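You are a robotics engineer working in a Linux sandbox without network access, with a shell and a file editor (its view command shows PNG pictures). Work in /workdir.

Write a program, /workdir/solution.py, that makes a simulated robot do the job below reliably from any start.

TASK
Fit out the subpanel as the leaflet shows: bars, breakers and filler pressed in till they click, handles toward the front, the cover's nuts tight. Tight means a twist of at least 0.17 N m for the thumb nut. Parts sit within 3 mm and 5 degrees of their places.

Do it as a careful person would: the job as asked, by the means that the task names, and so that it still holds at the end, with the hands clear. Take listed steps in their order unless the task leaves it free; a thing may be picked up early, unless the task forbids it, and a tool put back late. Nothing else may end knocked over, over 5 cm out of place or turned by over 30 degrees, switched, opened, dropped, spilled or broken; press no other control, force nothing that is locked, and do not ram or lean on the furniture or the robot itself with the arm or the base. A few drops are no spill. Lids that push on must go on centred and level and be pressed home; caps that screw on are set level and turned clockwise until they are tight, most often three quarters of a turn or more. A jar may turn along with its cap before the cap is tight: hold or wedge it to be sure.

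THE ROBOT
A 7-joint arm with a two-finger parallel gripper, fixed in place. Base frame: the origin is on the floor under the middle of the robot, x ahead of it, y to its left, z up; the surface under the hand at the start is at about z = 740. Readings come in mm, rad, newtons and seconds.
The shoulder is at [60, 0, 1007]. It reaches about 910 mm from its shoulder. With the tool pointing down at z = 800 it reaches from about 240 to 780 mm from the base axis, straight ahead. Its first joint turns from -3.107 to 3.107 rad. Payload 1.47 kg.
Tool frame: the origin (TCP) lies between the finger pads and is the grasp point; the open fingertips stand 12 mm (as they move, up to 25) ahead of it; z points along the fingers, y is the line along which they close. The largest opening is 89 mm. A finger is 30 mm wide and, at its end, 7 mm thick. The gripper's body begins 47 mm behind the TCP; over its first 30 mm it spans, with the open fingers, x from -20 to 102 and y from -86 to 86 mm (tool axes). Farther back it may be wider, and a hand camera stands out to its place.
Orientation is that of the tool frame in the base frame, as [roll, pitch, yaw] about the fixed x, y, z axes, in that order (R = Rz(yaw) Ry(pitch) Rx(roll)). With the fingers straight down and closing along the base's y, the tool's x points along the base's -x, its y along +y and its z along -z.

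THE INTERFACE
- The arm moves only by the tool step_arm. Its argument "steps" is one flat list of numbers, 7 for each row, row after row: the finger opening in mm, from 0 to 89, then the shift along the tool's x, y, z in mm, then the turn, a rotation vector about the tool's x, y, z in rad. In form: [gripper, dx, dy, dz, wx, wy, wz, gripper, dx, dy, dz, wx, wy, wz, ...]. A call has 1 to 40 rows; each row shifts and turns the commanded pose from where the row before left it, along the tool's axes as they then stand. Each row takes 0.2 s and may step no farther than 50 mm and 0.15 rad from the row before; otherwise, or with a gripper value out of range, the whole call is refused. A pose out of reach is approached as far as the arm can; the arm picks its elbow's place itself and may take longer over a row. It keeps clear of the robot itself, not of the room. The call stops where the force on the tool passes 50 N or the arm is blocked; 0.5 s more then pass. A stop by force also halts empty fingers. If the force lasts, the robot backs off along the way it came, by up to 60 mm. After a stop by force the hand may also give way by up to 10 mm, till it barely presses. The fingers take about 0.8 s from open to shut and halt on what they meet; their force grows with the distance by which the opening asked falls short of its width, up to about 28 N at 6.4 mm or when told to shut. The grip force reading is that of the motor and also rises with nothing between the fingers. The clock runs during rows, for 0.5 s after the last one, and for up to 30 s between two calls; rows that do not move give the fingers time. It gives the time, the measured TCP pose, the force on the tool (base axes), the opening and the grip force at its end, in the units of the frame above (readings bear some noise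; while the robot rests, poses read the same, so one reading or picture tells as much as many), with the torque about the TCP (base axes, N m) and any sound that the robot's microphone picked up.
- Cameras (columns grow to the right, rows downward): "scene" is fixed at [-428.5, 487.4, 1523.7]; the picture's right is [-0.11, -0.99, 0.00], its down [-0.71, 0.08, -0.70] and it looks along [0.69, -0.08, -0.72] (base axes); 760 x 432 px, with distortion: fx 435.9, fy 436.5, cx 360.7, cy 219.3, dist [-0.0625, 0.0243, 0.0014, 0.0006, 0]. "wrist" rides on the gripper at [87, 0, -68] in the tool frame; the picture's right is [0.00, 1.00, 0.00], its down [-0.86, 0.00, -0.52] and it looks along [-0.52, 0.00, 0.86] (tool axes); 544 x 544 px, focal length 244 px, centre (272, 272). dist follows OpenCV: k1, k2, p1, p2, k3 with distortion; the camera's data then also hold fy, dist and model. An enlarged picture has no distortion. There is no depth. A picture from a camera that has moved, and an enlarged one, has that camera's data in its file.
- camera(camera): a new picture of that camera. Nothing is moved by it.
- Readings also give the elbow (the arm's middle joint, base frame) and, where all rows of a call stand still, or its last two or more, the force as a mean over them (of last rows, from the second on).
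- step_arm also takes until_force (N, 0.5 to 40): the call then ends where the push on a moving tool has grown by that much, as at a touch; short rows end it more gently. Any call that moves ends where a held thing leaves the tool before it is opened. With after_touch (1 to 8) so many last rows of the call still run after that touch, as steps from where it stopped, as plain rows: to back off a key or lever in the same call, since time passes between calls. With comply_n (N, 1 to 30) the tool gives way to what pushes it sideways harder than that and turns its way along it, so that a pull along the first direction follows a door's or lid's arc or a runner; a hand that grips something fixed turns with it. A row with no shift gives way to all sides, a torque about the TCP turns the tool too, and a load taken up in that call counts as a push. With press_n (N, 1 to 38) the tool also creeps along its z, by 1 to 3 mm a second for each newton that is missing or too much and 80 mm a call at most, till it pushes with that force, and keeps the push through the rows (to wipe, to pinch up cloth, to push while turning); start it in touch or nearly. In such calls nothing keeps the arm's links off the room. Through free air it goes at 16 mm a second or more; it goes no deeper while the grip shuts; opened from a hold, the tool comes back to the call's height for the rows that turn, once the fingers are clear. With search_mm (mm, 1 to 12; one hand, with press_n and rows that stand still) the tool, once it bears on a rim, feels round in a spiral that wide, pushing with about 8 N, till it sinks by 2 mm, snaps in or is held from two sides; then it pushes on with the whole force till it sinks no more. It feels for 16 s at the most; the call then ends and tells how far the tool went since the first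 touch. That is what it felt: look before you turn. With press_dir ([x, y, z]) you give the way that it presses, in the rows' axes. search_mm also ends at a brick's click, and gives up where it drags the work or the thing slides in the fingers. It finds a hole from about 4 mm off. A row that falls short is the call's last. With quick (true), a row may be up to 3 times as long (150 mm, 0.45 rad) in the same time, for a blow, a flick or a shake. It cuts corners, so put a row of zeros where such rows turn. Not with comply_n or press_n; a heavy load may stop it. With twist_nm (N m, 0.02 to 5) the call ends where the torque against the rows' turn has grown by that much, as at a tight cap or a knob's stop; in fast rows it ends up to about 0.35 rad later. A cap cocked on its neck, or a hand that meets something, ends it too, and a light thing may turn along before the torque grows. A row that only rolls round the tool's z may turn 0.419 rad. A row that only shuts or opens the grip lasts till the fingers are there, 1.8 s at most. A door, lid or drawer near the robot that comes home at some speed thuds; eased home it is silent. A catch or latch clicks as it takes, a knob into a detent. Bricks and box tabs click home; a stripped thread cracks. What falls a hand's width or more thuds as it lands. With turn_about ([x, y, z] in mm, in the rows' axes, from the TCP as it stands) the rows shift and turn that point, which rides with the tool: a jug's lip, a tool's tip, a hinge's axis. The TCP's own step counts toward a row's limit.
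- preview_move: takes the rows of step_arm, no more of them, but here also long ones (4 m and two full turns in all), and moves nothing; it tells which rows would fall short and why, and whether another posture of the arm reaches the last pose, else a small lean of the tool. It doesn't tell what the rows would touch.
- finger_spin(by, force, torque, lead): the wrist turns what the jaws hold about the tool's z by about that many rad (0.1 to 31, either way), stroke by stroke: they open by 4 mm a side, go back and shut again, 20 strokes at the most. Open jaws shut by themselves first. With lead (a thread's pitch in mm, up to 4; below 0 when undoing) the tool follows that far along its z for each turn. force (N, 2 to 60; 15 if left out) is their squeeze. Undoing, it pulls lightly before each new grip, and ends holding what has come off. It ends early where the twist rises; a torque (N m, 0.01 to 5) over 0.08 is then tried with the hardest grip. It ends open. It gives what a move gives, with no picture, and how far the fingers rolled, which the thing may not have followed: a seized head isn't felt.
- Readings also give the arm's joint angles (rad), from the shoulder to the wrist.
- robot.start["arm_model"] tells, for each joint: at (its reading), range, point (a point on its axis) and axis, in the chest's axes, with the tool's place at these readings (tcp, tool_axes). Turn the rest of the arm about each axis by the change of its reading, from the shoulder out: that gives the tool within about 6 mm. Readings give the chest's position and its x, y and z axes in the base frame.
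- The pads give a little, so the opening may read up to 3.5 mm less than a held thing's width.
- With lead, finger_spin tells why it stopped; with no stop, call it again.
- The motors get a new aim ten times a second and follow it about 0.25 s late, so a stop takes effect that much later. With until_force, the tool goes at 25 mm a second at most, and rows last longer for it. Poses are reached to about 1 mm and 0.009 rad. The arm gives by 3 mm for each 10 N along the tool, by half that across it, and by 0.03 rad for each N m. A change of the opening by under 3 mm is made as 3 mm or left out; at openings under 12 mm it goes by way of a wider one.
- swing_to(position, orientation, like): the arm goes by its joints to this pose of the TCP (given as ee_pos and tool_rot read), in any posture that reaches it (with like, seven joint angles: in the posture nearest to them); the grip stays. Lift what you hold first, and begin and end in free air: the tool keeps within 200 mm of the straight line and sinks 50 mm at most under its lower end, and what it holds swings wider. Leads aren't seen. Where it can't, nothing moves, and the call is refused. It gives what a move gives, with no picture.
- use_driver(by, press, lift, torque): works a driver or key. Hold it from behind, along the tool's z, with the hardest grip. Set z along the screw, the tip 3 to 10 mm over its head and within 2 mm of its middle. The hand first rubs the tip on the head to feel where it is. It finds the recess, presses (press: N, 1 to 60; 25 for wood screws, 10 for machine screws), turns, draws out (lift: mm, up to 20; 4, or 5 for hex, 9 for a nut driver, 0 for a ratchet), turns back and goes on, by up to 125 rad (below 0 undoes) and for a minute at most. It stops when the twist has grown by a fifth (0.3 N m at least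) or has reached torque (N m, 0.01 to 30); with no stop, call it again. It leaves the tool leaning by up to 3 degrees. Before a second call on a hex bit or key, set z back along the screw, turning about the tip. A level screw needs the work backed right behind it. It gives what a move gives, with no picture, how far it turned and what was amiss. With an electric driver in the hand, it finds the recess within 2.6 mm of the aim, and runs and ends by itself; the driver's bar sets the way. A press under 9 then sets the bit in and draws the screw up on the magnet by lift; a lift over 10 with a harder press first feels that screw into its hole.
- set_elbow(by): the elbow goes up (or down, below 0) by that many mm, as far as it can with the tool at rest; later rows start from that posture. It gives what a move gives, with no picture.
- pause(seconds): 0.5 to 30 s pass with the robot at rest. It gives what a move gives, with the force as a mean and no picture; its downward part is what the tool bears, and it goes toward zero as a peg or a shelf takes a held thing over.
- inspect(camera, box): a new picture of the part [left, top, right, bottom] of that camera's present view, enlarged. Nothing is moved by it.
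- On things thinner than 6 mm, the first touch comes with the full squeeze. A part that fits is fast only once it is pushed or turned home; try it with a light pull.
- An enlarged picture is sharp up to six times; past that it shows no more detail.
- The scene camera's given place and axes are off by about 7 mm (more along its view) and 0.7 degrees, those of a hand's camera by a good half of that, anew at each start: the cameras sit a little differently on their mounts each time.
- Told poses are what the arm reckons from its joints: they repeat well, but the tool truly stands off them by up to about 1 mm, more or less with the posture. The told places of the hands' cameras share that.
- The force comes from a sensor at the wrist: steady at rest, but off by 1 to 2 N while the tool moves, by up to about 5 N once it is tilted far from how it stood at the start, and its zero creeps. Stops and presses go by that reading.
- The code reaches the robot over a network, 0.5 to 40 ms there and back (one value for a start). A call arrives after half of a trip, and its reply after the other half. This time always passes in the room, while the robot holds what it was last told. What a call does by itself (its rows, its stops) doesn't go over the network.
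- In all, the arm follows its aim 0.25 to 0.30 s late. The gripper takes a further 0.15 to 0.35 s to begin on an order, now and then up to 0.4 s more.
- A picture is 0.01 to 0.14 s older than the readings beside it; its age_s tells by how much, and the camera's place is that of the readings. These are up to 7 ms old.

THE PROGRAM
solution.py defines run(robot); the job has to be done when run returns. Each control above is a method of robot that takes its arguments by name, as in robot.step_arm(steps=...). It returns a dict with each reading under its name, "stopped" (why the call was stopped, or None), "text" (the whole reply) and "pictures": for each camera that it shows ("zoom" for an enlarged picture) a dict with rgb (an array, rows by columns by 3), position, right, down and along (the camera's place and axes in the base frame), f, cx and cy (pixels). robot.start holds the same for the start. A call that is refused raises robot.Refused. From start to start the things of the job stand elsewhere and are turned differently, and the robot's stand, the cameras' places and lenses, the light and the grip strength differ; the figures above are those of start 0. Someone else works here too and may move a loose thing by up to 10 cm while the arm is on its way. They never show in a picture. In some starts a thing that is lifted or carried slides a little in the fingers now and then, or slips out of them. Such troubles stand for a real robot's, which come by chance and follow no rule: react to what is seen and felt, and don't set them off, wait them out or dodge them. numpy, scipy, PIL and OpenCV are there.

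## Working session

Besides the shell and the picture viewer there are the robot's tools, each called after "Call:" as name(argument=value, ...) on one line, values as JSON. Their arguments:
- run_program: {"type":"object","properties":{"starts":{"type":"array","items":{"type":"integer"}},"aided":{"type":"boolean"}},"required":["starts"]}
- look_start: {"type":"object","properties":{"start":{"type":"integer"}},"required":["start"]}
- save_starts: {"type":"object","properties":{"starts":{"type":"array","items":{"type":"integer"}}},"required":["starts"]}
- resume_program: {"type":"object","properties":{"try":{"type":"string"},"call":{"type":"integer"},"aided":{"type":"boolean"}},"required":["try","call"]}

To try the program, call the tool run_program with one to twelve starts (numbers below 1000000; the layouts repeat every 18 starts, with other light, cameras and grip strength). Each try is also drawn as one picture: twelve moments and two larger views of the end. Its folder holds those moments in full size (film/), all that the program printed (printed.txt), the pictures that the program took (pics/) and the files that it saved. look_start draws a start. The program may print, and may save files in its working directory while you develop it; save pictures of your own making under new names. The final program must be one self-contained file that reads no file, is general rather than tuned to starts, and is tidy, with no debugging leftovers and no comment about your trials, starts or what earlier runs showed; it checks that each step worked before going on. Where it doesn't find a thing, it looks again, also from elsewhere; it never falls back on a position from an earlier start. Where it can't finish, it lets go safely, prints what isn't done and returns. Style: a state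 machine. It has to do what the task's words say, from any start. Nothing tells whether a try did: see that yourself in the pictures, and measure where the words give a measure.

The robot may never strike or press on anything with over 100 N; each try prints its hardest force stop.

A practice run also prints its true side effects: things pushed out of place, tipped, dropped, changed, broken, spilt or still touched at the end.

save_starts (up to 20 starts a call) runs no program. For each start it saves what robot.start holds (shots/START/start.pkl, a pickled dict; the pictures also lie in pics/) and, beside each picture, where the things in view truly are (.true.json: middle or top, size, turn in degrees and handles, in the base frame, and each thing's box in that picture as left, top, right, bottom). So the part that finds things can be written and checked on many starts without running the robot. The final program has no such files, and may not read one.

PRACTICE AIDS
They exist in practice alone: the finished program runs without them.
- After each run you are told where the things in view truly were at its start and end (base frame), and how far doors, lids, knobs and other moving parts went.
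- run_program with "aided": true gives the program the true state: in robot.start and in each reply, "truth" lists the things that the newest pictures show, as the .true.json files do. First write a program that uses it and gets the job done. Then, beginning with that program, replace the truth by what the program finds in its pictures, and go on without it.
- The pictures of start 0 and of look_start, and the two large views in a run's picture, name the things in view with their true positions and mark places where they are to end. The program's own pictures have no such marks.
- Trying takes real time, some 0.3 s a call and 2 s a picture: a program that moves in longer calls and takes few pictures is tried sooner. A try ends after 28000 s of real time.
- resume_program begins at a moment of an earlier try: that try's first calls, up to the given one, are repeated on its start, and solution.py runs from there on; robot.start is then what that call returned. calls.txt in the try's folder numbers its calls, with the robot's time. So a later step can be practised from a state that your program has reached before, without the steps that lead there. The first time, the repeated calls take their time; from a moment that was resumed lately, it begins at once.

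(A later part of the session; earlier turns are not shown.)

```bash
cd /workdir; cat src/e_scene.py src/f_seek.py
```

```text
# ---------------------------------------------------------------- finding the parts

@dataclass(eq=False)
class Thing:
    kind: str
    pose: np.ndarray

    @property
    def shape(self):
        return SHAPES[self.kind]

    @property
    def solid(self):
        return self.shape, self.pose

    @property
    def middle(self):
        return apply(self.pose, self.shape.middle)

    @property
    def upright(self):
        return self.pose[2, 2] > 0.95


def rested(kind, rotation, height=0.0):
    """The pose of a thing so turned, with its middle over the origin and its lowest point at height."""
    middle = apply(rotation, SHAPES[kind].middle)
    return moved(rotation, (-middle[0], -middle[1], height - lowest(SHAPES[kind], rotation)))


def rests(kind):
    """The ways in which a thing lies, leaving out its twins."""
    if kind == 'panel cover':
        return [rested(kind, np.eye(4), COVER_STAND)]
    tips = [np.zeros(3)]
    if 'breaker' in kind:
        tips += [EY * np.pi / 2]
    if kind == 'terminal bar':
        tips += [EX * np.pi / 2]
    return [rested(kind, turn(tip)) for tip in tips]


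def family(kind):
    """The kinds that have the same shape as this one."""
    return [other for other, shape in SHAPES.items() if np.allclose(shape.high, SHAPES[kind].high)]


def twins(thing):
    """The thing, and the same thing the other way round, which fills the same room."""
    if thing.kind in ('thumb nut', 'filler plate'):
        return [thing]
    middle = thing.shape.pieces[0].corners.mean(0)
    half_turn = shift(*middle) @ turn((EY if thing.kind == 'terminal bar' else EZ) * np.pi) @ shift(*-middle)
    return [thing, Thing(thing.kind, thing.pose @ half_turn)]


def near(middle, solids, distance):
    """The solids whose surface may come within a distance of a point."""
    return [(shape, T) for shape, T in solids
            if shape.distance(apply(inverse(T), middle)[None])[0] < distance]


def glimpses(thing, points, normals, views, others):
    """For each view, how well it shows each of some points on a thing, and their colours."""
    for view in views:
        sight = apply(inverse(thing.pose), view.camera[:3, 3]) - points
        distance = np.linalg.norm(sight, axis=1)
        weights = np.maximum((sight * normals).sum(1) / distance - 0.2, 0) * view.f / distance
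        weights[weights > 0] *= view.shows(*thing.solid, points[weights > 0], others)
        colours = sample(view.colours, view.project(apply(thing.pose, points))[None])[0]
        colours[:, 0] += SHADE * (1 - normals @ thing.pose[2, :3])
        yield weights, colours


def paint_match(thing, views, others):
    """How well the thing's paints show where they should, from 0 to 1."""
    scores = []
    for paint, (points, normals) in thing.shape.swatches.items():
        total, weight = 0.5, 2.0
        for weights, colours in glimpses(thing, points, normals, views, others):
            total, weight = total + weights @ PAINTS[paint](*colours.T), weight + weights.sum()
        scores.append(total / weight)
    return float(np.mean(scores))


def screw_match(bar, views, others):
    """How well a bar's top shows the even beat of its screws, from 0 to 1."""
    xs = np.arange(-35.5, 36)
    points = np.array([(x, y, 16.3) for x in xs for y in both(1.5)])
    wave = np.exp(2j * np.pi * points[:, 0] / SCREW_PITCH)
    total, weight = 0.01, 0.02
    for weights, colours in glimpses(bar, points, np.tile(EZ, (len(points), 1)), views, others):
        if np.mean(weights > 0) > 0.9:
            ripple = colours - ndimage.uniform_filter1d(colours, 24, axis=0)
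            beat = np.linalg.norm(wave @ ripple) / len(wave)
            total, weight = total + weights.mean() * ramp(beat, 0.01, 0.035), weight + weights.mean()
    return total / weight


def likeness(thing, views, others):
    return (screw_match if thing.kind == 'terminal bar' else paint_match)(thing, views, others)


def identify(guess, kinds, views, others, reach=5.0):
    """Which of some kinds fills the room of a guess, and which way round; with its edges' fit."""
    others = near(guess.middle, others, 130)
    for reach in (reach, 2.5):
        options = [twin for kind in kinds for twin in twins(Thing(kind, guess.pose))]
        guess = max(options, key=lambda thing: likeness(thing, views, others))
        guess.pose, fit = fit_resting(*guess.solid, views, others, reach)
    return guess, fit


def confirmed(thing, fit, views, others):
    """Whether the views bear out that the thing is there."""
    paint = paint_match(thing, views, near(thing.middle, others, 130))
    return fit.support > 0.55 or (fit.support > 0.28 and fit.support * paint > 0.165)


def has_gone(thing, views, others):
    """Whether the views have the thing's place in sight, but not the thing."""
    fit = fit_resting(*thing.solid, views, near(thing.middle, others, 130), 4.0)[1]
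    if fit.support < 0.33: print('   other', thing.kind, round(fit.support, 2), round(fit.seen))  #dbg
    return fit.seen > 25 and fit.support < 0.2


def surroundings(thing, margin=12):
    """Points round a thing, for a picture of it."""
    shape = thing.shape
    return apply(thing.pose, list(itertools.product(*zip(shape.low - margin, shape.high + margin))))


class BenchMap:
    """Where some views show bare bench, as a raster in the panel frame."""

    CELL, XS, YS = 2.5, (-620, 720), (-330, 340)

    def __init__(self, panel, views):
        self.panel, self.views = panel, views
        self.local = plan_grid(np.eye(4), self.XS, self.YS, self.CELL)
        self.bare = self.bare_at(3.0)

    def bare_at(self, height):
        """How freely the views see the bench through each cell of a level plane."""
        pixels = [view.project(apply(self.panel, self.local + EZ * height)) for view in self.views]
        seen = np.array([sample(np.float32(~view.hand_mask(6)), p) > 0.99 for view, p in zip(self.views, pixels)])
        wood = np.array([sample(view.wood, p) for view, p in zip(self.views, pixels)]) * seen
        return np.float32(0.65 * wood.max(0) + 0.35 * wood.sum(0) / np.maximum(seen.sum(0), 1))

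    def footprint(self, shape, T):
        """The cells under a shape at T."""
        cells = np.zeros(self.bare.shape, np.uint8)
        for piece in shape.pieces:
            corners = (apply(inverse(self.panel) @ T, piece.corners)[:, :2] - (self.XS[0], self.YS[0])) / self.CELL
            cv2.fillConvexPoly(cells, cv2.convexHull(np.int32(corners * 8)), 1, shift=3)
        return cells > 0

    def matches(self, shape, rest, most=12):
        """Poses at which the shape's footprint is covered and has bare bench round it."""
        half = int(shape.radius / self.CELL) + 4
        best, yaws = np.full(self.bare.shape, -1.0), np.zeros(self.bare.shape)
        padded = np.pad(self.bare_at(apply(rest, shape.pieces[0].corners)[:, 2].max()), half)
        for yaw in np.arange(0, 360, 6) * DEG:
            inside = np.zeros((2 * half + 1,) * 2, np.uint8)
            for piece in shape.pieces:
                corners = apply(turn(EZ * yaw) @ rest, piece.corners)[:, :2] / self.CELL + half
                cv2.fillConvexPoly(inside, cv2.convexHull(np.int32(np.round(corners * 8))), 1, shift=3)
            ring = cv2.dilate(inside, np.ones((5, 5), np.uint8)) - inside
            inside = cv2.erode(inside, cv2.getStructuringElement(cv2.MORPH_CROSS, (3, 3)))
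            score = cv2.matchTemplate(padded, np.float32(ring / ring.sum() - inside / inside.sum()), cv2.TM_CCORR)
            yaws[score > best] = yaw
            best = np.maximum(best, score)
        rows, columns = np.nonzero((best == ndimage.maximum_filter(best, 9)) & (best > 0.4))
        return [(best[i], self.panel @ flat(*self.local[i], yaws[i]) @ rest)
                for i in sorted(zip(rows, columns), key=lambda i: -best[i])[:most]]

    def clearings(self, things):
        """Points of the bench, each with its distance from the edge or from what is neither bare nor a thing."""
        bare = np.any([self.bare > 0.6] + [ndimage.binary_dilation(self.footprint(*thing.solid), iterations=4)
                                           for thing in things], axis=0)
        bare = ndimage.binary_closing(bare, np.ones((3, 3)), iterations=6)
        widths = cv2.distanceTransform(np.uint8(bare), cv2.DIST_L2, 3) * self.CELL
        return apply(self.panel, self.local[::12, ::12].reshape(-1, 3)), widths[::12, ::12].ravel()

    def boards(self):
        """The boards that lean behind the work, each as a wedge that is sure to hold it."""
        x, y = self.local[..., 0], self.local[..., 1]
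        covered = ndimage.binary_fill_holes((self.bare < 0.5) & (y > 118) & (y < 290))
        labels, count = ndimage.label(ndimage.binary_opening(covered, np.ones((7, 7))))
        wedges = []
        for cells in (labels == label for label in range(1, count + 1)):
            columns = np.flatnonzero(cells[(y[:, 0] > 235) & (y[:, 0] < 260)].any(0))
            if len(columns) * self.CELL < 120:
                continue
            front = np.c_[x[0, columns], y[cells[:, columns].argmax(0), 0]]
            lines = [np.polyfit(*front[[i, i + len(front) // 3]].T, 1) for i in range(0, len(front) // 2, 3)]
            slope, height = max(lines, key=lambda line: (abs(np.polyval(line, front[:, 0]) - front[:, 1]) < 4).sum())
            if abs(slope) < 0.5:
                left, right = front[[0, -1], 0]
                wedges.append((board_shape((right - left) * np.hypot(1, slope)),
                               self.panel @ flat(left, height + slope * left, 0, np.arctan(slope))))
        return wedges


def silhouette_gain(solid, views, explained):
    """How much more than bare bench the shape would account for in the views, in mm^2."""
    gain = 0.0
    for view, done in zip(views, explained):
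        fresh = (view.draw(view.blank(), solid[1], solid[0]) > 0) & (done == 0)
        distance = apply(inverse(view.camera), solid[1][:3, 3])[2]
        gain += (1 - 2 * view.wood[fresh]).sum() * (distance / view.f) ** 2
    return gain


def find_things(bench, wanted, fixed):
    """As many of the wanted kinds as the map's views show, among fixed solids."""
    wanted, found, views = list(wanted), [], bench.views
    explained = [np.uint8(view.hand_mask()) for view in views]
    for view, done in zip(views, explained):
        for shape, T in fixed:
            view.draw(done, T, shape)
    guesses = [(Thing(kind, T), score) for kind in dict.fromkeys(family(kind)[0] for kind in wanted)
               for rest in rests(kind) for score, T in bench.matches(SHAPES[kind], rest)]
    guesses.sort(key=lambda guess: -guess[1] ** 2 * silhouette_gain(guess[0].solid, views, explained))
    taken = np.any([bench.footprint(*solid) for solid in fixed], axis=0)
    for guess, _ in guesses:
        if not set(family(guess.kind)) & set(wanted) or taken[bench.footprint(*guess.solid)].mean() > 0.25:
            continue
        closest = sorted(views, key=lambda view: np.linalg.norm(view.camera[:3, 3] - guess.middle))[:5]
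        others = fixed + [thing.solid for thing in found]
        thing, fit = identify(guess, family(guess.kind), closest, others, 10 if guess.kind == 'panel cover' else 5)
        ok = thing.kind in wanted and confirmed(thing, fit, closest, others)
        DEBUG.append((thing, ok, _, fit.support, paint_match(thing, closest, others), [round(float((screw_match if 'bar' in thing.kind else paint_match)(Thing(k, t.pose), closest, others)), 2) for k in family(thing.kind) for t in twins(thing)]))  #dbg
        if ok:
            found.append(thing)
            wanted.remove(thing.kind)
            taken |= bench.footprint(*thing.solid)
    return found
DEBUG = []  #dbg


# ---------------------------------------------------------------- finding a part that lies anyhow

class Clue:
    """What a view shows that the known solids, or an earlier view from the same place, don't account for."""

    HEADINGS = np.arange(8) * np.pi / 8

    def __init__(self, view, solids, before=None):
        self.view = view
        free = ~view.hand_mask(3)
        if before is None:
            known = view.blank()
            for shape, T in solids:
                view.draw(known, T, shape)
            free &= cv2.dilate(known, np.ones((5, 5), np.uint8)) == 0
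            strange, old = 1 - view.wood, [view.blank()] * len(self.HEADINGS)
        else:
            logs = self.aligned(before)
            change = np.maximum(view.logs - cv2.dilate(logs, np.ones((3, 3))), cv2.erode(logs, np.ones((3, 3))) - view.logs)
            strange = ramp(change.max(2), 0.03, 0.15) * (1 - view.wood)
            old = [cv2.dilate(np.uint8(edges), np.ones((5, 5), np.uint8)) for edges in self.edges(logs, 0.7, 0.45)]
        self.strange = np.float32(np.pad((1.5 * strange - 0.5) * free, 1)[:-2, :-2])
        free &= cv2.dilate(np.float32(strange), np.ones((7, 7))) > 0.4
        self.distances = np.array([cv2.distanceTransform(np.uint8(~(edges & free & (gone == 0))), cv2.DIST_L2, 3)
                                   for edges, gone in zip(self.edges(view.logs, 1.0, 0.3), old)]).clip(0, 1e3)

    def aligned(self, before):
        """The earlier picture, shifted and brightened to match."""
        view = self.view
        middle = apply(view.camera, EZ * (view.camera[2, 3] - BENCH_Z - 35) / -view.camera[2, 2])
        square = middle + rectangle(both(80), both(80), 0)
        warp = cv2.getPerspectiveTransform(*(np.float32(v.project(square)) for v in (before, view)))
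        logs = cv2.warpPerspective(before.logs, warp, tuple(view.size), borderMode=cv2.BORDER_REPLICATE)
        return logs + np.median(view.logs - logs, axis=(0, 1))

    def edges(self, logs, threshold, tolerance):
        """For each heading, the pixels with an edge that runs about that way and stands out of the grain."""
        logs = cv2.GaussianBlur(logs, (0, 0), 1.0)
        dx, dy = (cv2.Sobel(logs, cv2.CV_32F, *order) * 1000 for order in ((1, 0), (0, 1)))
        grain = max(35, np.median(np.hypot(dx, dy).max(2)))
        found = cv2.Canny(np.int16(dx), np.int16(dy), 2 * threshold * grain, 4 * threshold * grain, L2gradient=True) > 0
        angle = np.arctan2(-2 * (dx * dy).sum(2), (dy ** 2 - dx ** 2).sum(2)) / 2
        return [found & (np.cos(2 * (angle - way)) > np.cos(2 * tolerance)) for way in self.HEADINGS]

    def cells(self, local):
        """The rows and columns of points in the camera's frame; 0, 0 for those out of the picture."""
        pixels = self.view.pixels(local)
        column, row = np.moveaxis(np.int32(pixels + 0.5) * self.view.inside(pixels)[..., None], -1, 0)
        return row, column

    def merit(self, shape, rotations, middles, width):
        """How well each of many poses of a shape explains the clue, if its edges may be a width off."""
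        to_camera = inverse(self.view.camera)
        R, t = np.float32(to_camera[:3, :3] @ rotations).swapaxes(1, 2), np.float32(apply(to_camera, middles))[:, None]
        i, inner = shape.sparse
        points, tangents, left, right = (np.float32(v) @ R for v in (
            shape.points[i] - shape.middle, shape.tangents[i], shape.left[i], shape.right[i]))
        points += t
        a, b = (np.einsum('nki,nki->nk', points, normals) < 0 for normals in (left, right))
        along = tangents[..., :2] - points[..., :2] * (tangents[..., 2:] / points[..., 2:])
        ways = np.int32(np.arctan2(along[..., 1], along[..., 0]) * 8 / np.pi + 16.5) % 8
        miss = self.distances[(ways, *self.cells(points))] * points[..., 2] / (self.view.f * width)
        weights = np.where(a & b, 0.6, a | b) * np.hypot(along[..., 0], along[..., 1])
        edges = (weights * (1 / (1 + miss ** 2) - 0.1)).mean(1)
        return 2 * edges + 0.3 * self.strange[self.cells(np.float32(inner) @ R + t)].mean(1)


def likely_middles(shape, clues, centre, reach, floor):
    """Points round a centre at which the clues suggest a thing of this size, and how strongly, from 0 to 1."""
    cell = 4.0
    grid = np.stack(np.meshgrid(steps(reach, cell), steps(reach, cell), np.arange(0, 120, cell), indexing='ij'), -1)
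    grid += (*centre[:2], floor)
    seen = np.sort([clue.strange[clue.cells(apply(inverse(clue.view.camera), grid))] for clue in clues], axis=0)
    volume = ndimage.gaussian_filter(seen[:-1].mean(0), min(shape.radius, 50) / cell / 4, mode='constant')
    best = np.argsort(-volume.ravel())[:int(min(shape.radius, 60) ** 2 / 2)]
    return grid.reshape(-1, 3)[best], volume.max()


def search_poses(shape, clues, middles, floor, random):
    """Distinct poses that explain the clues, the best first: many random ones climb, and ever fewer are kept."""
    def merits(rotations, middles, width):
        sunk = floor - (rotations[:, 2] @ (shape.corners - shape.middle).T).min(1) - middles[:, 2]
        return sum(clue.merit(shape, rotations, middles, width) for clue in clues) - ramp(sunk, 3, 30)

    rotations = Rotation.random(12000, random_state=random).as_matrix()
    middles = random.choice(middles, len(rotations))
    for width, keep, rounds in ((7, 2000, 12), (4.5, 600, 30), (3, 200, 50), (1.8, 80, 80)):
        merit = merits(rotations, middles, width)
        best = np.argsort(-merit)[:keep]
        rotations, middles, merit = rotations[best], middles[best], merit[best]
        for _ in range(rounds):
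            change = random.normal(size=(keep, 6)) * width * random.uniform(0.15, 1, (keep, 1))
            turned = Rotation.from_rotvec(change[:, 3:] * 1.5 / min(shape.radius, 80)).as_matrix() @ rotations
            shifted = middles + change[:, :3] * 0.7
            tried = merits(turned, shifted, width)
            better = tried > merit
            rotations[better], middles[better], merit[better] = turned[better], shifted[better], tried[better]
    found = []
    for i in np.argsort(-merit):
        T = pose(middles[i], rotations[i]) @ shift(*-shape.middle)
        if all(np.abs(apply(T, shape.corners) - apply(other, shape.corners)).max() > 7 for other in found):
            found.append(T)
    return found


def seek(kind, clues, centre, reach, floor, solids, random):
    """A thing of this kind that lies anyhow within reach of a centre and explains the clues, or None."""
    shape, views = SHAPES[kind], [clue.view for clue in clues]
    middles, strength = likely_middles(shape, clues, centre, reach, floor)
    if strength < 0.2:
        return None
    found = []
    for T in search_poses(shape, clues, middles, floor, random)[:10]:
        others = near(apply(T, shape.middle), solids, 130)
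        thing = max(twins(Thing(kind, T)), key=lambda twin: likeness(twin, views, others))
        thing.pose, fit = fit_free(*thing.solid, views, others)
        merit = np.mean([clue.merit(shape, thing.pose[None, :3, :3], thing.middle[None], 1.8)[0] for clue in clues])
        found.append((fit.support * merit * (0.3 + likeness(thing, views, others)), thing, fit.support, merit, likeness(thing, views, others)))
    found.sort(key=lambda f: -f[0])
    return found
```

```bash
cd /workdir; cat src/g_plan.py
```

```text
# ---------------------------------------------------------------- room to move

LIFT = 100.0


class Room:
    """What stands where, and where that leaves room for the arm."""

    def __init__(self, kinematics):
        self.kinematics = kinematics
        self.floor = BENCH_Z
        self.fixed, self.boards, self.stand, self.loose = [], [], [], []

    def solids(self, without=None):
        return self.fixed + self.boards + self.stand + [thing.solid for thing in self.loose if thing is not without]

    def hand_spare(self, T, opening, solids, rise=0.0):
        """The room that the hand has beyond its margins, at T and on its way up; below 0 if too little."""
        fingers = finger_shape(round(opening))
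        if lowest(fingers, T) < self.floor or lowest(PALM, T) < self.floor + 5:
            return -1.0
        spare = 25.0
        for shape, margin in ((PALM, 7.0), (fingers, 2.5)):
            for solid in solids:
                spare = min(spare, gap((shape, T), solid, rise) - margin)
                if spare < 0:
                    return spare
        return spare

    def arm_spare(self, centres, radii, solids):
        distances = [shape.distance(apply(inverse(T), centres)) for shape, T in solids
                     if (np.linalg.norm(centres - apply(T, shape.middle), axis=1) - radii).min() < shape.radius + 35]
        return (np.min([centres[:, 2] - self.floor] + distances, axis=0) - radii).min() - 8

    def posture(self, T, opening, solids, rise=0.0, spare=0.0):
        """The joints at rise above T, if the arm can go straight down from there with room to spare."""
        if self.hand_spare(T, opening, solids, rise) < spare:
            return None
        joints = self.kinematics.solve(T)
        if joints is None or self.arm_spare(*self.kinematics.balls(joints)[1:], solids) < spare:
            return None
        return self.kinematics.solve(moved(T, EZ * rise), joints)

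    def spare(self, joints, opening, load, solids):
        """The room that the arm has in a posture. load is the held thing as a solid in the tool's frame, or None."""
        T, centres, radii = self.kinematics.balls(joints)
        found = [self.hand_spare(T, opening, solids), self.arm_spare(centres, radii, solids)]
        if load:
            found += [gap((load[0], T @ load[1]), solid) - 3 for solid in solids]
            found += [lowest(load[0], T @ load[1]) - self.floor - 10]
        return min(found)

    def clear(self, stops, needed, *state):
        """Whether the arm has the needed room all along a swing through some postures."""
        return all(self.spare(joints, *state) >= needed
                   for a, b in zip(stops, stops[1:]) for joints in self.kinematics.between(a, b, 40))

    def route(self, start, goal, *state):
        """The postures by way of which the arm swings clear from start to goal."""
        def raised(joints, by):
            return np.r_[joints[0], max(joints[1] - by, Kinematics.LOW[1]), joints[2:]]

        needed = min(10, self.spare(start, *state) - 1, self.spare(goal, *state) - 1)
        options = [[]]
        for by in (0.12, 0.3, 0.55):
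            options += [[raised((start + goal) / 2, by)], [raised(start, by), raised(goal, by)]]
        for vias in options:
            if self.clear([start, *vias, goal], needed, *state):
                return vias
        raise NoWay('there is no clear way for the arm')

    def viewpoints(self, target, distance, sight=-EZ):
        """Poses and joints from which the camera sees the target along about that line of sight."""
        outward = heading(target - self.kinematics.shoulder)
        options = []
        for swivel, lean, extra in itertools.product(steps(150, 30) * DEG, (0, -15, -31, -48, -62), (0, 70)):
            T = aiming(target, distance + extra, level(outward + swivel), lean * DEG)
            miss = np.linalg.norm((T @ CAMERA)[:3, 2] - sight)
            options.append((miss + 0.1 * abs(swivel) + 0.002 * abs(lean) + 0.002 * extra, T))
        for _, T in sorted(options, key=lambda option: option[0]):
            joints = self.posture(T, OPEN, self.solids(), spare=20)
            if joints is not None and joints[1] > -0.7 and joints[5] > 0.2:
                yield T, joints


# ---------------------------------------------------------------- how the parts are handled

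@dataclass
class Handling:
    """How a kind of part is held while it is fitted, in its own frame."""
    tips: tuple             # the point midway between the fingertips
    sides: tuple            # headings that the hand's camera may have, in degrees
    width: float            # of the part between the fingers
    opening: float          # of the fingers on their way to the part
    release: float          # of the fingers as they leave it in its seat
    yaws: tuple = (0,)      # turns that make no difference to the seated part, in degrees
    bears: float = 2.0      # how high over its seat it first bears when it is in line
    top: tuple = None       # where shut fingers can press on it, clear of handles and buttons
    leans: tuple = (0,)     # that the hand may have, in degrees
    piece: int = 0          # the piece by which it is moved about on the bench


def breaker_handling(top=None):
    return Handling((0, 0, SHOULDER_Z + 2), (0, 180), NOSE_LENGTH, 60, 52, top=top)


HANDLING = {
    'terminal bar': Handling((0, 0, 6), (0, 180), 10, 28, 18, (0, 180), top=(0, 0, 17)),
    'double breaker': breaker_handling((0, 10, NOSE_Z)),
    'single breaker': breaker_handling((0, 10, NOSE_Z)),
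    'arc fault breaker': breaker_handling(),
    'ground fault breaker': breaker_handling(),
    'panel cover': Handling((0, HANDLE_Y, 5), (0, 180), 8, 30, 26, leans=(0, -12, 12, -24, 24)),
    'thumb nut': Handling((0, 0, 7.5), range(0, 360, 30), 24, 40, 36, range(0, 360, 30), bears=7.0),
    'filler plate': Handling((0, 0, 13), (90, -90), 6, 20, 13, (0, 180), top=(0, 0, 19.6), piece=2),
}


@dataclass
class Task:
    """A part and its seat in the panel frame. The fingers are wider than a breaker, so they
    hold it aside, away from a neighbour; one that is hemmed in on both sides is let go early."""
    name: str
    kind: str
    seat: tuple
    aside: float = 0.0
    hemmed_in: bool = False


def breaker_task(kind, *slots, **options):
    name = f"{kind} in slot {'-'.join(map(str, slots))}"
    return Task(name, kind, (slot_x(np.mean(slots)), SLOT_Y, PAN_Z), **options)


TASKS = [
    Task('left terminal bar', 'terminal bar', (-HOLDER_X, HOLDER_Y, PAN_Z)),
    Task('right terminal bar', 'terminal bar', (HOLDER_X, HOLDER_Y, PAN_Z)),
    breaker_task('double breaker', 1, 2),
    breaker_task('arc fault breaker', 3, aside=4.5),
    breaker_task('arc fault breaker', 7),
    breaker_task('single breaker', 4, aside=4.5),
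    breaker_task('ground fault breaker', 5, aside=4.5),
    breaker_task('single breaker', 6, hemmed_in=True),
    Task('cover', 'panel cover', (0, 0, RIM_Z)),
    Task('left thumb nut', 'thumb nut', (-STUD_X, STUD_Y, RIM_Z + 2)),
    Task('right thumb nut', 'thumb nut', (STUD_X, STUD_Y, RIM_Z + 2)),
    Task('filler in slot 8', 'filler plate', (slot_x(8), SLOT_Y, RIM_Z - 3)),
]


# ---------------------------------------------------------------- planning a move

@dataclass
class Move:
    """One trip of a thing in the fingers."""
    thing: Thing
    hold: np.ndarray            # the hand's pose in the thing's frame
    width: float
    opening: float
    goal: np.ndarray = None     # the thing's pose when the fingers open
    rest: np.ndarray = None     # its pose after that, if it is set down on the bench


def pinch(tips, side, width, lean=0.0):
    """The hand's pose with its fingertips at a point."""
    T = leaning(side, lean)
    return moved(T, tips - T[:3, 2] * tip_reach(width))


def turns_to_upright(T):
    return int(round(1 - T[2, 2]))


def pad_share(hand, width, corners):
    """How well the finger pads cover a convex piece, from 0 to 1."""
    face = cv2.convexHull(np.float32(apply(inverse(hand), corners)[:, [0, 2]]))
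    tip = tip_reach(width)
    pad = np.float32(rectangle(both(15), (tip - 30, tip), 0)[:, :2])
    return cv2.intersectConvexConvex(face, pad)[0] / np.prod(np.minimum(cv2.minAreaRect(face)[1], 28))


class Planner:
    """Chooses the next move for a thing: into its seat, upright, or to where there is room for that."""

    def __init__(self, room, panel):
        self.room, self.panel, self.clearings = room, panel, None

    def plan(self, thing, task):
        solids = self.room.solids(thing)
        move = self.fitting(thing, task, solids)
        if move:
            return move

        def fits(later):
            return self.fitting(later, task, solids, 5) or not later.upright

        def takes(move, T, spare=0):
            return self.room.posture(T @ move.hold, move.opening, solids, LIFT, spare) is not None

        flips = self.grips(thing, True)
        move = self.setting_down([flip for flip in flips if takes(flip, thing.pose)], fits)
        if move:
            return move
        if not thing.upright:
            flips = list(itertools.islice((flip for flip in flips if self.setting_down([flip], fits)), 8))
        move = self.moving(thing, fits if thing.upright else lambda later: any(takes(f, later.pose, 5) for f in flips))
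        for other in sorted(self.room.loose, key=lambda other: gap(other.solid, thing.solid)):
            if not move and other is not thing and other.kind != 'panel cover' and gap(other.solid, thing.solid) < 80:
                move = self.moving(other, lambda later: gap(later.solid, thing.solid) > 150)
        return move

    def fitting(self, thing, task, solids, spare=0):
        """The move that takes an upright thing to its seat, or None."""
        if not thing.upright:
            return None
        how = HANDLING[thing.kind]
        options = []
        for side, lean in itertools.product(np.multiply(how.sides, DEG), np.multiply(how.leans, DEG)):
            hold = pinch(how.tips + EX * task.aside + EZ * 15 * np.sin(abs(lean)), level(side), how.width, lean)
            hand = thing.pose @ hold
            options.append((min(12, self.room.hand_spare(hand, how.opening, solids, LIFT)) - 100 * abs(lean)
                            + hand[:3, 0] @ self.room.kinematics.outward(thing.middle), hold))
        for _, hold in sorted(options, key=lambda option: -option[0]):
            if self.room.posture(thing.pose @ hold, how.opening, solids, LIFT, spare) is None:
                continue
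            goals = [self.panel @ flat(*task.seat, yaw * DEG) for yaw in how.yaws]
            for goal in sorted(goals, key=lambda goal: -(goal @ hold)[:3, 0] @ self.room.kinematics.outward(goal[:3, 3])):
                if self.room.posture(goal @ hold, how.release, self.room.boards, LIFT) is not None:
                    return Move(thing, hold, how.width, how.opening, goal)
        return None

    def grips(self, thing, tipping):
        """Moves that set a thing down again as it lies, or else tipped a quarter turn toward
        upright; the best first, with their goal and rest given over the origin."""
        found = {}
        corners = apply(thing.pose, thing.shape.pieces[HANDLING[thing.kind].piece].corners)
        sides = [s * axis for axis in thing.pose[:3, :3].T if abs(axis[2]) < 0.3 for s in both(1)]
        if thing.kind == 'thumb nut':
            sides = [level(angle) for angle in np.arange(0, 360, 30) * DEG]
        for side, way in itertools.product(sides, both(1) if tipping else (0,)):
            side = level(heading(side))
            across = np.cross(EZ, side)
            width = np.ptp(corners @ across)
            rest = rested(thing.kind, turn(across * way * np.pi / 2) @ thing.pose)
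            if width > OPEN - 8 or turns_to_upright(rest) != turns_to_upright(thing.pose) - abs(way):
                continue
            opening = min(OPEN, width + 14)
            topple = np.arctan2(np.ptp(apply(rest, thing.shape.corners) @ side) / 2, apply(rest, thing.shape.middle)[2])
            offset = max(np.ptp(corners @ side) / 2 - 18, 0)
            variants = [(0, 0), (0.3, 0), (0.55, 0)] if tipping else {(0, 0), (0, offset), (0, -offset)}
            for lean, depth, (short, along) in itertools.product(
                    np.arange(-70, 31, 5 if tipping else 10) * DEG, (10, 0, -10), variants):
                swing = way * (np.pi / 2 - short * topple)
                if not -72 * DEG < lean + swing < 32 * DEG:
                    continue
                goal = rested(thing.kind, turn(across * swing) @ thing.pose)
                hand = pinch(corners.mean(0) + side * along + leaning(side, lean)[:3, 2] * depth, side, width, lean)
                hold = self.cleared(thing, inverse(thing.pose) @ hand, width, goal)
                share = pad_share(thing.pose @ hold, width, corners)
                if share > 0.24 and gap((PALM, hold), (thing.shape, np.eye(4))) > 4:
                    merit = share - 0.5 * short - 0.3 * abs(lean) - 0.2 * abs(lean + swing) - 0.015 * abs(along)
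                    like = (heading(side), way, lean, short, along)
                    if like not in found or found[like][0] < merit:
                        found[like] = (merit, Move(thing, hold, width, opening, goal, rest))
        return [move for _, move in sorted(found.values(), key=lambda option: -option[0])]

    def cleared(self, thing, hold, width, goal):
        """The hold, shifted till the hand is clear of the bench at both ends of the move and of the thing's ledges."""
        for T, floor in ((thing.pose, self.room.floor + 1.5), (goal, 0.5)) * 2:
            lack = max(floor - lowest(finger_shape(round(width)), T @ hold), floor + 5 - lowest(PALM, T @ hold))
            hold = moved(hold, T[2, :3] * max(lack, 0))
        for _ in range(12):
            if gap((finger_shape(round(width) + 4), hold), (thing.shape, np.eye(4))) < 1.2:
                hold = moved(hold, thing.pose[2, :3] * 1.5)
        return hold

    def moving(self, thing, good):
        """A move that sets a thing down as it lies, but in a good place; or None."""
        solids = self.room.solids(thing)
        return self.setting_down([move for move in self.grips(thing, False) if self.room.posture(
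            thing.pose @ move.hold, move.opening, solids, LIFT) is not None], good)

    def setting_down(self, moves, good):
        """The first of some moves of one thing for which there is a good place on the bench, or None."""
        if not moves:
            return None
        thing = moves[0].thing
        solids = self.room.solids(thing)
        for spare, move, spot in itertools.product((12, 0), moves[:12], self.spots(thing, solids)):
            outward = self.room.kinematics.outward(spot)
            facing = heading(outward) - heading((move.goal @ move.hold)[:3, 1]) + np.pi / 2
            for swivel in sorted(steps(150, 30) * DEG, key=abs):
                place = flat(*spot[:2], self.room.floor, facing + swivel)
                if self.room.posture(place @ move.goal @ move.hold, move.opening, solids, LIFT, spare) is None:
                    continue
                if good(Thing(thing.kind, place @ move.rest)):
                    return replace(move, goal=place @ move.goal, rest=place @ move.rest)
        return None

    def spots(self, thing, solids):
        """Free points of the bench within easy reach, the best first."""
        points, widths = self.clearings
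        distances = np.min([shape.distance(apply(inverse(T), points + EZ * 6)) for shape, T in solids], axis=0)
        free = np.minimum(distances, widths) - thing.shape.radius
        reach = np.linalg.norm((points - self.room.kinematics.shoulder)[:, :2], axis=1)
        cost = np.abs(reach - 480) / 100 + np.linalg.norm(points - thing.middle, axis=1) / 300 - np.minimum(free, 60) / 25
        usable = np.flatnonzero((free > 8) & (reach > 280) & (reach < 660))
        chosen = []
        for point in points[usable[np.argsort(cost[usable])]]:
            if all(np.linalg.norm(point - other) > 55 for other in chosen):
                chosen.append(point)
        return chosen[:14]
```

```bash
cd /workdir; cat src/h_job.py
```

```text
# ---------------------------------------------------------------- the job

SURVEY_POINTS = ((-330, 0), (-130, -160), (120, -160), (330, -160), (500, -110),
                 (480, 80), (330, 30), (190, 70), (-100, 90))
MOST_SETBACKS, MOST_MOVES = 8, 12
MOST_SETBACKS, MOST_MOVES = 3, 10  #dbg


class Job:
    """The state machine. Each state does one step, checks it, and returns the next state."""

    def __init__(self, robot):
        self.arm = Arm(robot)
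        self.room = Room(self.arm.kinematics)
        self.todo = list(TASKS)
        self.panel = self.planner = self.thing = self.move = None
        self.held = None            # the pose of the thing in the fingers, in the tool's frame
        self.setbacks = self.moves = 0
        self.box_stands = []

    def run(self):
        state = self.find_box
        while state:
            try:
                state = state()
            except Setback as setback:
                print(f'Setback in {state.__name__}: {setback}')
                self.setbacks += 1
                state = self.recover if self.setbacks <= MOST_SETBACKS else self.give_up

    @property
    def task(self):
        return self.todo[0]

    @property
    def how(self):
        return HANDLING[self.task.kind]

    # ---- moving and looking

    def state(self):
        """The opening, the load and the solids that a swing has to allow for."""
        if self.held is None:
            return self.arm.opening, None, self.room.solids()
        return self.arm.opening, (self.move.thing.shape, self.held), self.room.solids(self.move.thing)

    def travel(self, T, joints=None):
        """Swings through free air to T."""
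        arm, kinematics = self.arm, self.arm.kinematics
        joints = kinematics.solve(T) if joints is None else joints
        if joints is None:
            raise NoWay('a pose is out of reach')
        for via in self.room.route(arm.joints, joints, *self.state()):
            arm.swing(kinematics.chain(via)[0], via)
        arm.swing(T, joints)

    def view(self, target, distance, sight=-EZ, points=None):
        """A list with a picture of the target; an empty one if the camera can't get there."""
        for T, joints in itertools.islice(self.room.viewpoints(target, distance, sight), 0, 15, 3):
            try:
                self.travel(T, joints)
            except NoWay:
                continue
            return [self.arm.look(points)]
        return []

    def box_views(self):
        """Pictures of the box from four sides; the same ones each time."""
        arm, middle = self.arm, apply(self.panel, EZ * 40)
        arm.jaws(OPEN)
        if not self.box_stands:
            for side in (EX, EY, -EX, -EY):
                sight = unit(0.45 * self.panel[:3, :3] @ side - EZ)
                if self.view(middle, 300, sight, self.box_frame()):
                    self.box_stands.append((arm.tool, arm.joints))
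        views = []
        for T, joints in self.box_stands:
            self.travel(T, joints)
            views.append(arm.look(self.box_frame()))
        return views

    def box_frame(self):
        return apply(self.panel, block(both(150), both(104), (15, RIM_Z)).corners)

    def rise(self, height=LIFT):
        self.arm.settle(moved(self.arm.tool, EZ * height), within=5)

    def gripping(self):
        return self.arm.grip == 0 and -4.5 < self.arm.opening - self.move.width < 3

    def check_grip(self):
        if not self.gripping():
            raise Setback(f'the {self.move.thing.kind} is not in the fingers as it should be')

    # ---- states: getting to know the bench

    def find_box(self):
        arm = self.arm
        arm.jaws(OPEN)
        foot = arm.kinematics.shoulder * (1, 1, 0) + EZ * BENCH_Z
        ahead = heading(arm.tool[:3, 3] - foot) / 2
        for swivel in (0, 0.7, -0.7, 1.4, -1.4):
            for view in self.view(foot + level(ahead + swivel) * 480, 510):
                rough, score = spot_box(view)
                if score > 0.6:
                    self.panel = rough
                    return self.calibrate
        raise Setback('the box is not in sight')

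    def calibrate(self):
        """Measures the box, and with it how the camera sits on the hand."""
        arm, room = self.arm, self.room
        room.fixed, room.boards = [(BOX, self.panel)], [(board_shape(1100), self.panel @ shift(-550, 135))]
        frame = apply(self.panel, block(both(150), both(104), (15, RIM_Z)).corners)
        views = self.view(self.panel[:3, 3], 340, points=frame)
        rough = fit_resting(BOX, self.panel, views, reach=14, lift=10)[0]
        for target, distance, side, lean in (
                ((0, 0, 30), 300, 0, 0), ((0, 0, 30), 320, -45, 0), ((0, 0, 0), 260, 0, -CAMERA_PITCH),
                ((170, -30, 0), 350, 90, -CAMERA_PITCH), ((-170, -30, 0), 350, 90, -CAMERA_PITCH),
                ((0, 0, 0), 260, 180, -CAMERA_PITCH), ((0, 0, 30), 300, 180, 0), ((0, 0, 30), 320, -135, 0)):
            T = aiming(apply(rough, target), distance, rough[:3, :3] @ level(side * DEG), lean)
            joints = room.posture(T, OPEN, room.solids())
            if joints is not None:
                self.travel(T, joints)
                views.append(arm.look(frame))
        panel, mount, misfit = calibrate(rough, views)
        print('calibrated', xyt(panel), mount[:3, 3], misfit, len(views))  #dbg
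        if misfit > 1.5:
            raise Setback('the views of the box do not agree')
        self.panel, arm.mount = panel, mount
        room.fixed, room.floor = [(BOX, panel)], panel[2, 3]
        self.planner = Planner(room, panel)
        return self.survey

    def survey(self):
        """Finds the parts that are still to be fitted. A repeated survey looks from other places."""
        room = self.room
        self.arm.jaws(OPEN)
        aside = level(2.4 * self.setbacks) * 35 * bool(self.setbacks)
        views = [view for x, y in SURVEY_POINTS
                 for view in self.view(apply(self.panel, aside + (x, y, 0)), 400 - 30 * (self.setbacks % 3))]
        bench = BenchMap(self.panel, views)
        room.boards = bench.boards()
        room.loose = find_things(bench, [task.kind for task in self.todo], room.fixed + room.boards)
        room.stand = room.stand or [(STAND, moved(thing.pose, -EZ * COVER_STAND))
                                    for thing in room.loose if thing.kind == 'panel cover']
        self.planner.clearings = bench.clearings(room.loose)
        print('survey', len(views), len(room.boards), len(room.loose), 'of', len(self.todo))  #dbg
        return self.choose

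    def choose(self):
        if not self.todo:
            return self.finish
        things = [thing for thing in self.room.loose if thing.kind == self.task.kind]
        if not things:
            raise Setback(f'no {self.task.kind} is in sight')
        self.thing = min(things, key=lambda thing: (
            not thing.upright, np.linalg.norm(thing.middle - self.arm.kinematics.shoulder)))
        return self.study

    def study(self):
        """Makes sure of what the chosen thing is, how it lies and what stands round it."""
        thing, room = self.thing, self.room
        self.arm.jaws(OPEN)
        across = thing.pose[:3, 1 if thing.upright else 2]
        distance = 200 + thing.shape.radius
        views = [view for s in both(1) for view in self.view(thing.middle, distance, unit(0.6 * s * across - EZ))]
        found, fit = identify(thing, family(thing.kind), views, room.solids(thing))
        print('study', found.kind, found.upright, found.middle - thing.middle, round(fit.support, 2), [round(float((screw_match if 'bar' in thing.kind else paint_match)(Thing(k, t.pose), views, room.solids(thing))), 2) for k in family(thing.kind) for t in twins(found)])  #dbg
        if not confirmed(found, fit, views, room.solids(thing)):
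            raise Setback(f'the {thing.kind} is not where it was')
        thing.kind, thing.pose = found.kind, found.pose
        for other in room.loose:
            if other is not thing and np.linalg.norm(other.middle - thing.middle) < 180:
                if has_gone(other, views, room.solids(other)):
                    raise Setback(f'the {other.kind} is not where it was')
        return self.plan if thing.kind == self.task.kind else self.choose

    def plan(self):
        self.moves += 1
        self.move = self.planner.plan(self.thing, self.task) if self.moves <= MOST_MOVES else None
        if self.move is None:
            raise Setback(f'there is no way to take the {self.thing.kind}')
        m = self.move; print('plan', m.thing.kind, 'final' if m.rest is None else apply(inverse(self.panel), m.rest[:3, 3]), 'from', apply(inverse(self.panel), m.thing.middle), 'lean', [round(np.degrees(np.arcsin(-(T @ m.hold)[2, 0]))) for T in (m.thing.pose, m.goal)], round(m.width))  #dbg
        return self.approach

    # ---- states: moving a thing

    def approach(self):
        """Goes above the thing and takes a last look at it."""
        arm, move, thing = self.arm, self.move, self.move.thing
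        others = self.room.solids(thing)
        hand = thing.pose @ move.hold
        self.travel(moved(hand, EZ * LIFT), self.room.posture(hand, move.opening, [], LIFT))
        views = [arm.look(surroundings(thing))]
        T, fit = fit_resting(*thing.solid, views, near(thing.middle, others, 130), 3.0)
        print('  hover', apply(T, thing.shape.middle) - thing.middle, round(fit.support, 2), round(fit.seen), arm.joints)  #dbg
        if not confirmed(Thing(thing.kind, T), fit, views, others):
            raise Setback(f'the {thing.kind} is not where it was')
        thing.pose = moved(thing.pose, T[:3, 3] - thing.pose[:3, 3]) if thing.kind == 'thumb nut' else T
        return self.take

    def take(self):
        arm, move, thing = self.arm, self.move, self.move.thing
        hand = thing.pose @ move.hold
        arm.jaws(move.opening)
        arm.settle(moved(hand, EZ * LIFT), within=1)
        if arm.sink(moved(hand, EZ * 12), 8, 6):
            raise Setback(f'the hand met something on its way to the {thing.kind}')
        arm.settle(moved(hand, EZ * 12), within=0.5)
        arm.sink(hand, 3, 6)
        if arm.off(hand) > 3:
            raise Setback(f'the hand met something at the {thing.kind}')
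        arm.jaws(0)
        error = inverse(arm.tool) @ thing.pose @ move.hold
        print('  take', error[:3, 3], rotation_vector(error) * 1e3, arm.opening, arm.force, arm.joints)  #dbg
        self.check_grip()
        self.held = slipped((error[0, 3], error[2, 3], rotation_vector(error)[1])) @ inverse(move.hold)
        self.as_taken = arm.look(surroundings(thing))
        pickle.dump((thing.kind, self.held), open('held%d.pkl' % (len(_log[0].calls) - 1), 'wb'))  #dbg
        return self.carry

    def carry(self):
        """Carries the thing, no higher than need be, above its goal and measures how it sits in the fingers."""
        arm, move, kinematics = self.arm, self.move, self.arm.kinematics
        ends = arm.tool, move.goal @ inverse(self.held)
        postures = arm.joints, kinematics.solve(move.goal @ move.hold)
        for height in (30, 60, 90, 110):
            start, end = (moved(T, EZ * max(30, self.room.floor + height - lowest(move.thing.shape, T @ self.held)))
                          for T in ends)
            stops = [kinematics.solve(T, near) for T, near in zip((start, end), postures)]
            if all(stop is not None for stop in stops) and self.room.clear(stops, 12, *self.state()):
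                break
        print('  carry', height)  #dbg
        if arm.sink(moved(arm.tool, EZ * 10), 5, 15):
            raise Setback(f'the {move.thing.kind} did not come up ({arm.stopped})')
        arm.settle(start, within=5)
        self.travel(end, stops[1])
        self.check_grip()
        view = arm.look(surroundings(Thing(move.thing.kind, arm.tool @ self.held)))
        slip, fit = fit_held(move.thing.shape, self.held, view)
        print('  held', slip * (1, 1, 1e3), round(fit.support, 2), round(fit.seen), arm.opening, arm.joints)  #dbg
        return self.lower if move.rest is None else self.set_down

    def set_down(self):
        arm, move = self.arm, self.move
        hand = move.goal @ inverse(self.held)
        if not arm.sink(moved(hand, EZ * 12), 8, 5):
            arm.sink(moved(hand, -EZ * 6), 1.5, 2.5)
        height = arm.tool[2, 3] - hand[2, 3]
        print('  set down', height, arm.force, arm.joints)  #dbg
        self.check_grip()
        if height > 8:
            raise Setback(f'something is in the way of the {move.thing.kind}')
        arm.jaws(move.opening)
        arm.stay(3)
        move.thing.pose, self.held = move.rest, None
        arm.line(moved(arm.tool, EZ * 10), 4)
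        self.rise(LIFT - 10)
        return self.study

    # ---- states: fitting a part

    def height(self):
        """How far the held part is above its seat."""
        return (self.arm.tool @ self.held - self.move.goal)[2, 3]

    def lower(self):
        """Lowers the part in line with its seat till it bears."""
        arm, task = self.arm, self.task
        hand, foot = self.move.goal @ inverse(self.held), self.held[:3, 3]
        arm.settle(moved(hand, EZ * self.height()), foot, 2)
        arm.clicks = 0
        for height in (64, 18) if 'breaker' in task.kind else (18,):
            if arm.sink(moved(hand, EZ * height), 8, 5):
                break
            arm.settle(moved(hand, EZ * height), foot)
            print('  line', (inverse(self.move.goal) @ arm.tool @ self.held)[:3, 3], rotation_vector(inverse(self.move.goal) @ arm.tool @ self.held) * 1e3)  #dbg
        else:
            arm.sink(moved(hand, -EZ * 4), 2)
        print('  bears', (inverse(self.move.goal) @ arm.tool @ self.held)[:3, 3], arm.force, arm.clicks)  #dbg
        bears = NOSE_Z - self.how.tips[2] if task.hemmed_in else self.how.bears
        if self.height() > bears + 2.5:
            arm.press(10, 2, search_mm=4)
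            print('  search', (inverse(self.move.goal) @ arm.tool @ self.held)[:3, 3], arm.force, arm.clicks, arm.stopped)  #dbg
        self.check_grip()
        if self.height() > bears + 2.5:
            raise Setback(f'the {task.name} does not go in')
        if task.hemmed_in:
            return self.push
        return {'panel cover': self.rest_cover, 'thumb nut': self.screw}.get(task.kind, self.click)

    def press_home(self):
        """Presses ever harder till there is a click, and eases off. Tells whether it clicked."""
        arm = self.arm
        for force in (22, 29, 37):
            arm.press(force)
            print('  press', force, arm.clicks, apply(inverse(self.move.goal), arm.tool[:3, 3]), arm.force, arm.opening)  #dbg
            if arm.clicks:
                break
        arm.press(1.5, 5)
        print('  eased', apply(inverse(self.move.goal), arm.tool[:3, 3]), arm.force)  #dbg
        return arm.clicks > 0

    def click(self):
        if self.press_home():
            return self.let_go
        if self.how.top is None:
            raise Setback(f'the {self.task.name} did not click')
        return self.push

    def push(self):
        """Lets go of a part that sits in its place and presses on its top with shut fingers."""
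        arm, goal = self.arm, self.move.goal
        self.release()
        arm.jaws(0)
        side = self.panel[:3, 0 if self.task.kind == 'terminal bar' else 1]
        hand = pinch(apply(goal, self.how.top), side, 0)
        self.travel(moved(hand, EZ * LIFT))
        if not arm.sink(moved(hand, EZ * 16), 8, 5):
            arm.settle(moved(hand, EZ * 16), within=0.5)
            arm.sink(moved(hand, -EZ * 4), 2)
        print('  push bears', arm.tool[2, 3] - hand[2, 3])  #dbg
        clicked = arm.tool[2, 3] - hand[2, 3] < 12 and self.press_home()
        self.rise()
        if not clicked:
            raise Setback(f'the {self.task.name} did not click')
        return self.tick_off

    def rest_cover(self):
        self.arm.press(3)
        print('  cover', self.height(), self.arm.force)  #dbg
        if self.height() > 3:
            raise Setback('the cover does not lie on the box')
        return self.let_go

    def screw(self):
        """Runs the nut down its stud till the twist shows that it is tight."""
        arm = self.arm
        for _ in range(5):
            arm.call('finger_spin', by=20, force=20, torque=0.3, lead=1.0)
            print('  spin', self.height(), arm.force, arm.opening, arm.stopped, arm.joints)  #dbg
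            if arm.stopped:
                break
        if 'torque' not in str(arm.stopped) or self.height() > 3:
            raise Setback(f'the {self.task.name} did not come tight')
        return self.let_go

    def release(self):
        self.arm.jaws(self.how.release)
        self.held = None
        self.arm.line(moved(self.arm.tool, EZ * 15), 5)
        self.rise(LIFT - 15)

    def let_go(self):
        self.release()
        return self.tick_off

    def tick_off(self):
        self.room.loose.remove(self.thing)
        self.room.fixed.append((self.thing.shape, self.move.goal))
        print(f'Done: {self.todo.pop(0).name}')
        self.setbacks = self.moves = 0
        return self.choose

    # ---- states: when things go wrong, and the end

    def back_off(self):
        """Takes the hand straight up out of the work, and notes whether it still holds its thing."""
        arm = self.arm
        arm.stay(2)
        if self.held is not None and not self.gripping():
            self.held = None
        if self.held is None and 3 < arm.opening and arm.grip == 0:
            arm.jaws(arm.opening + 6)
        height = self.room.floor + 200 - arm.tool[2, 3]
        if height > 0:
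            arm.line(moved(arm.tool, EZ * height), 8, until_force=12)

    def recover(self):
        """Puts a held thing back where it was taken; with empty fingers, looks over the bench anew."""
        self.back_off()
        if self.held is not None:
            self.move = replace(self.move, goal=self.move.thing.pose, rest=self.move.thing.pose)
            return self.carry
        return self.survey if self.planner else self.find_box

    def give_up(self):
        try:
            self.back_off()
            if self.held is not None:
                self.recover()
                self.carry()
                self.set_down()
        except Setback as setback:
            print(f'Setback in letting go: {setback}')
        print('Not done: ' + ', '.join(task.name for task in self.todo))

    def finish(self):
        print('The subpanel is fitted out.')


def run(robot):
    Job(robot).run()
```

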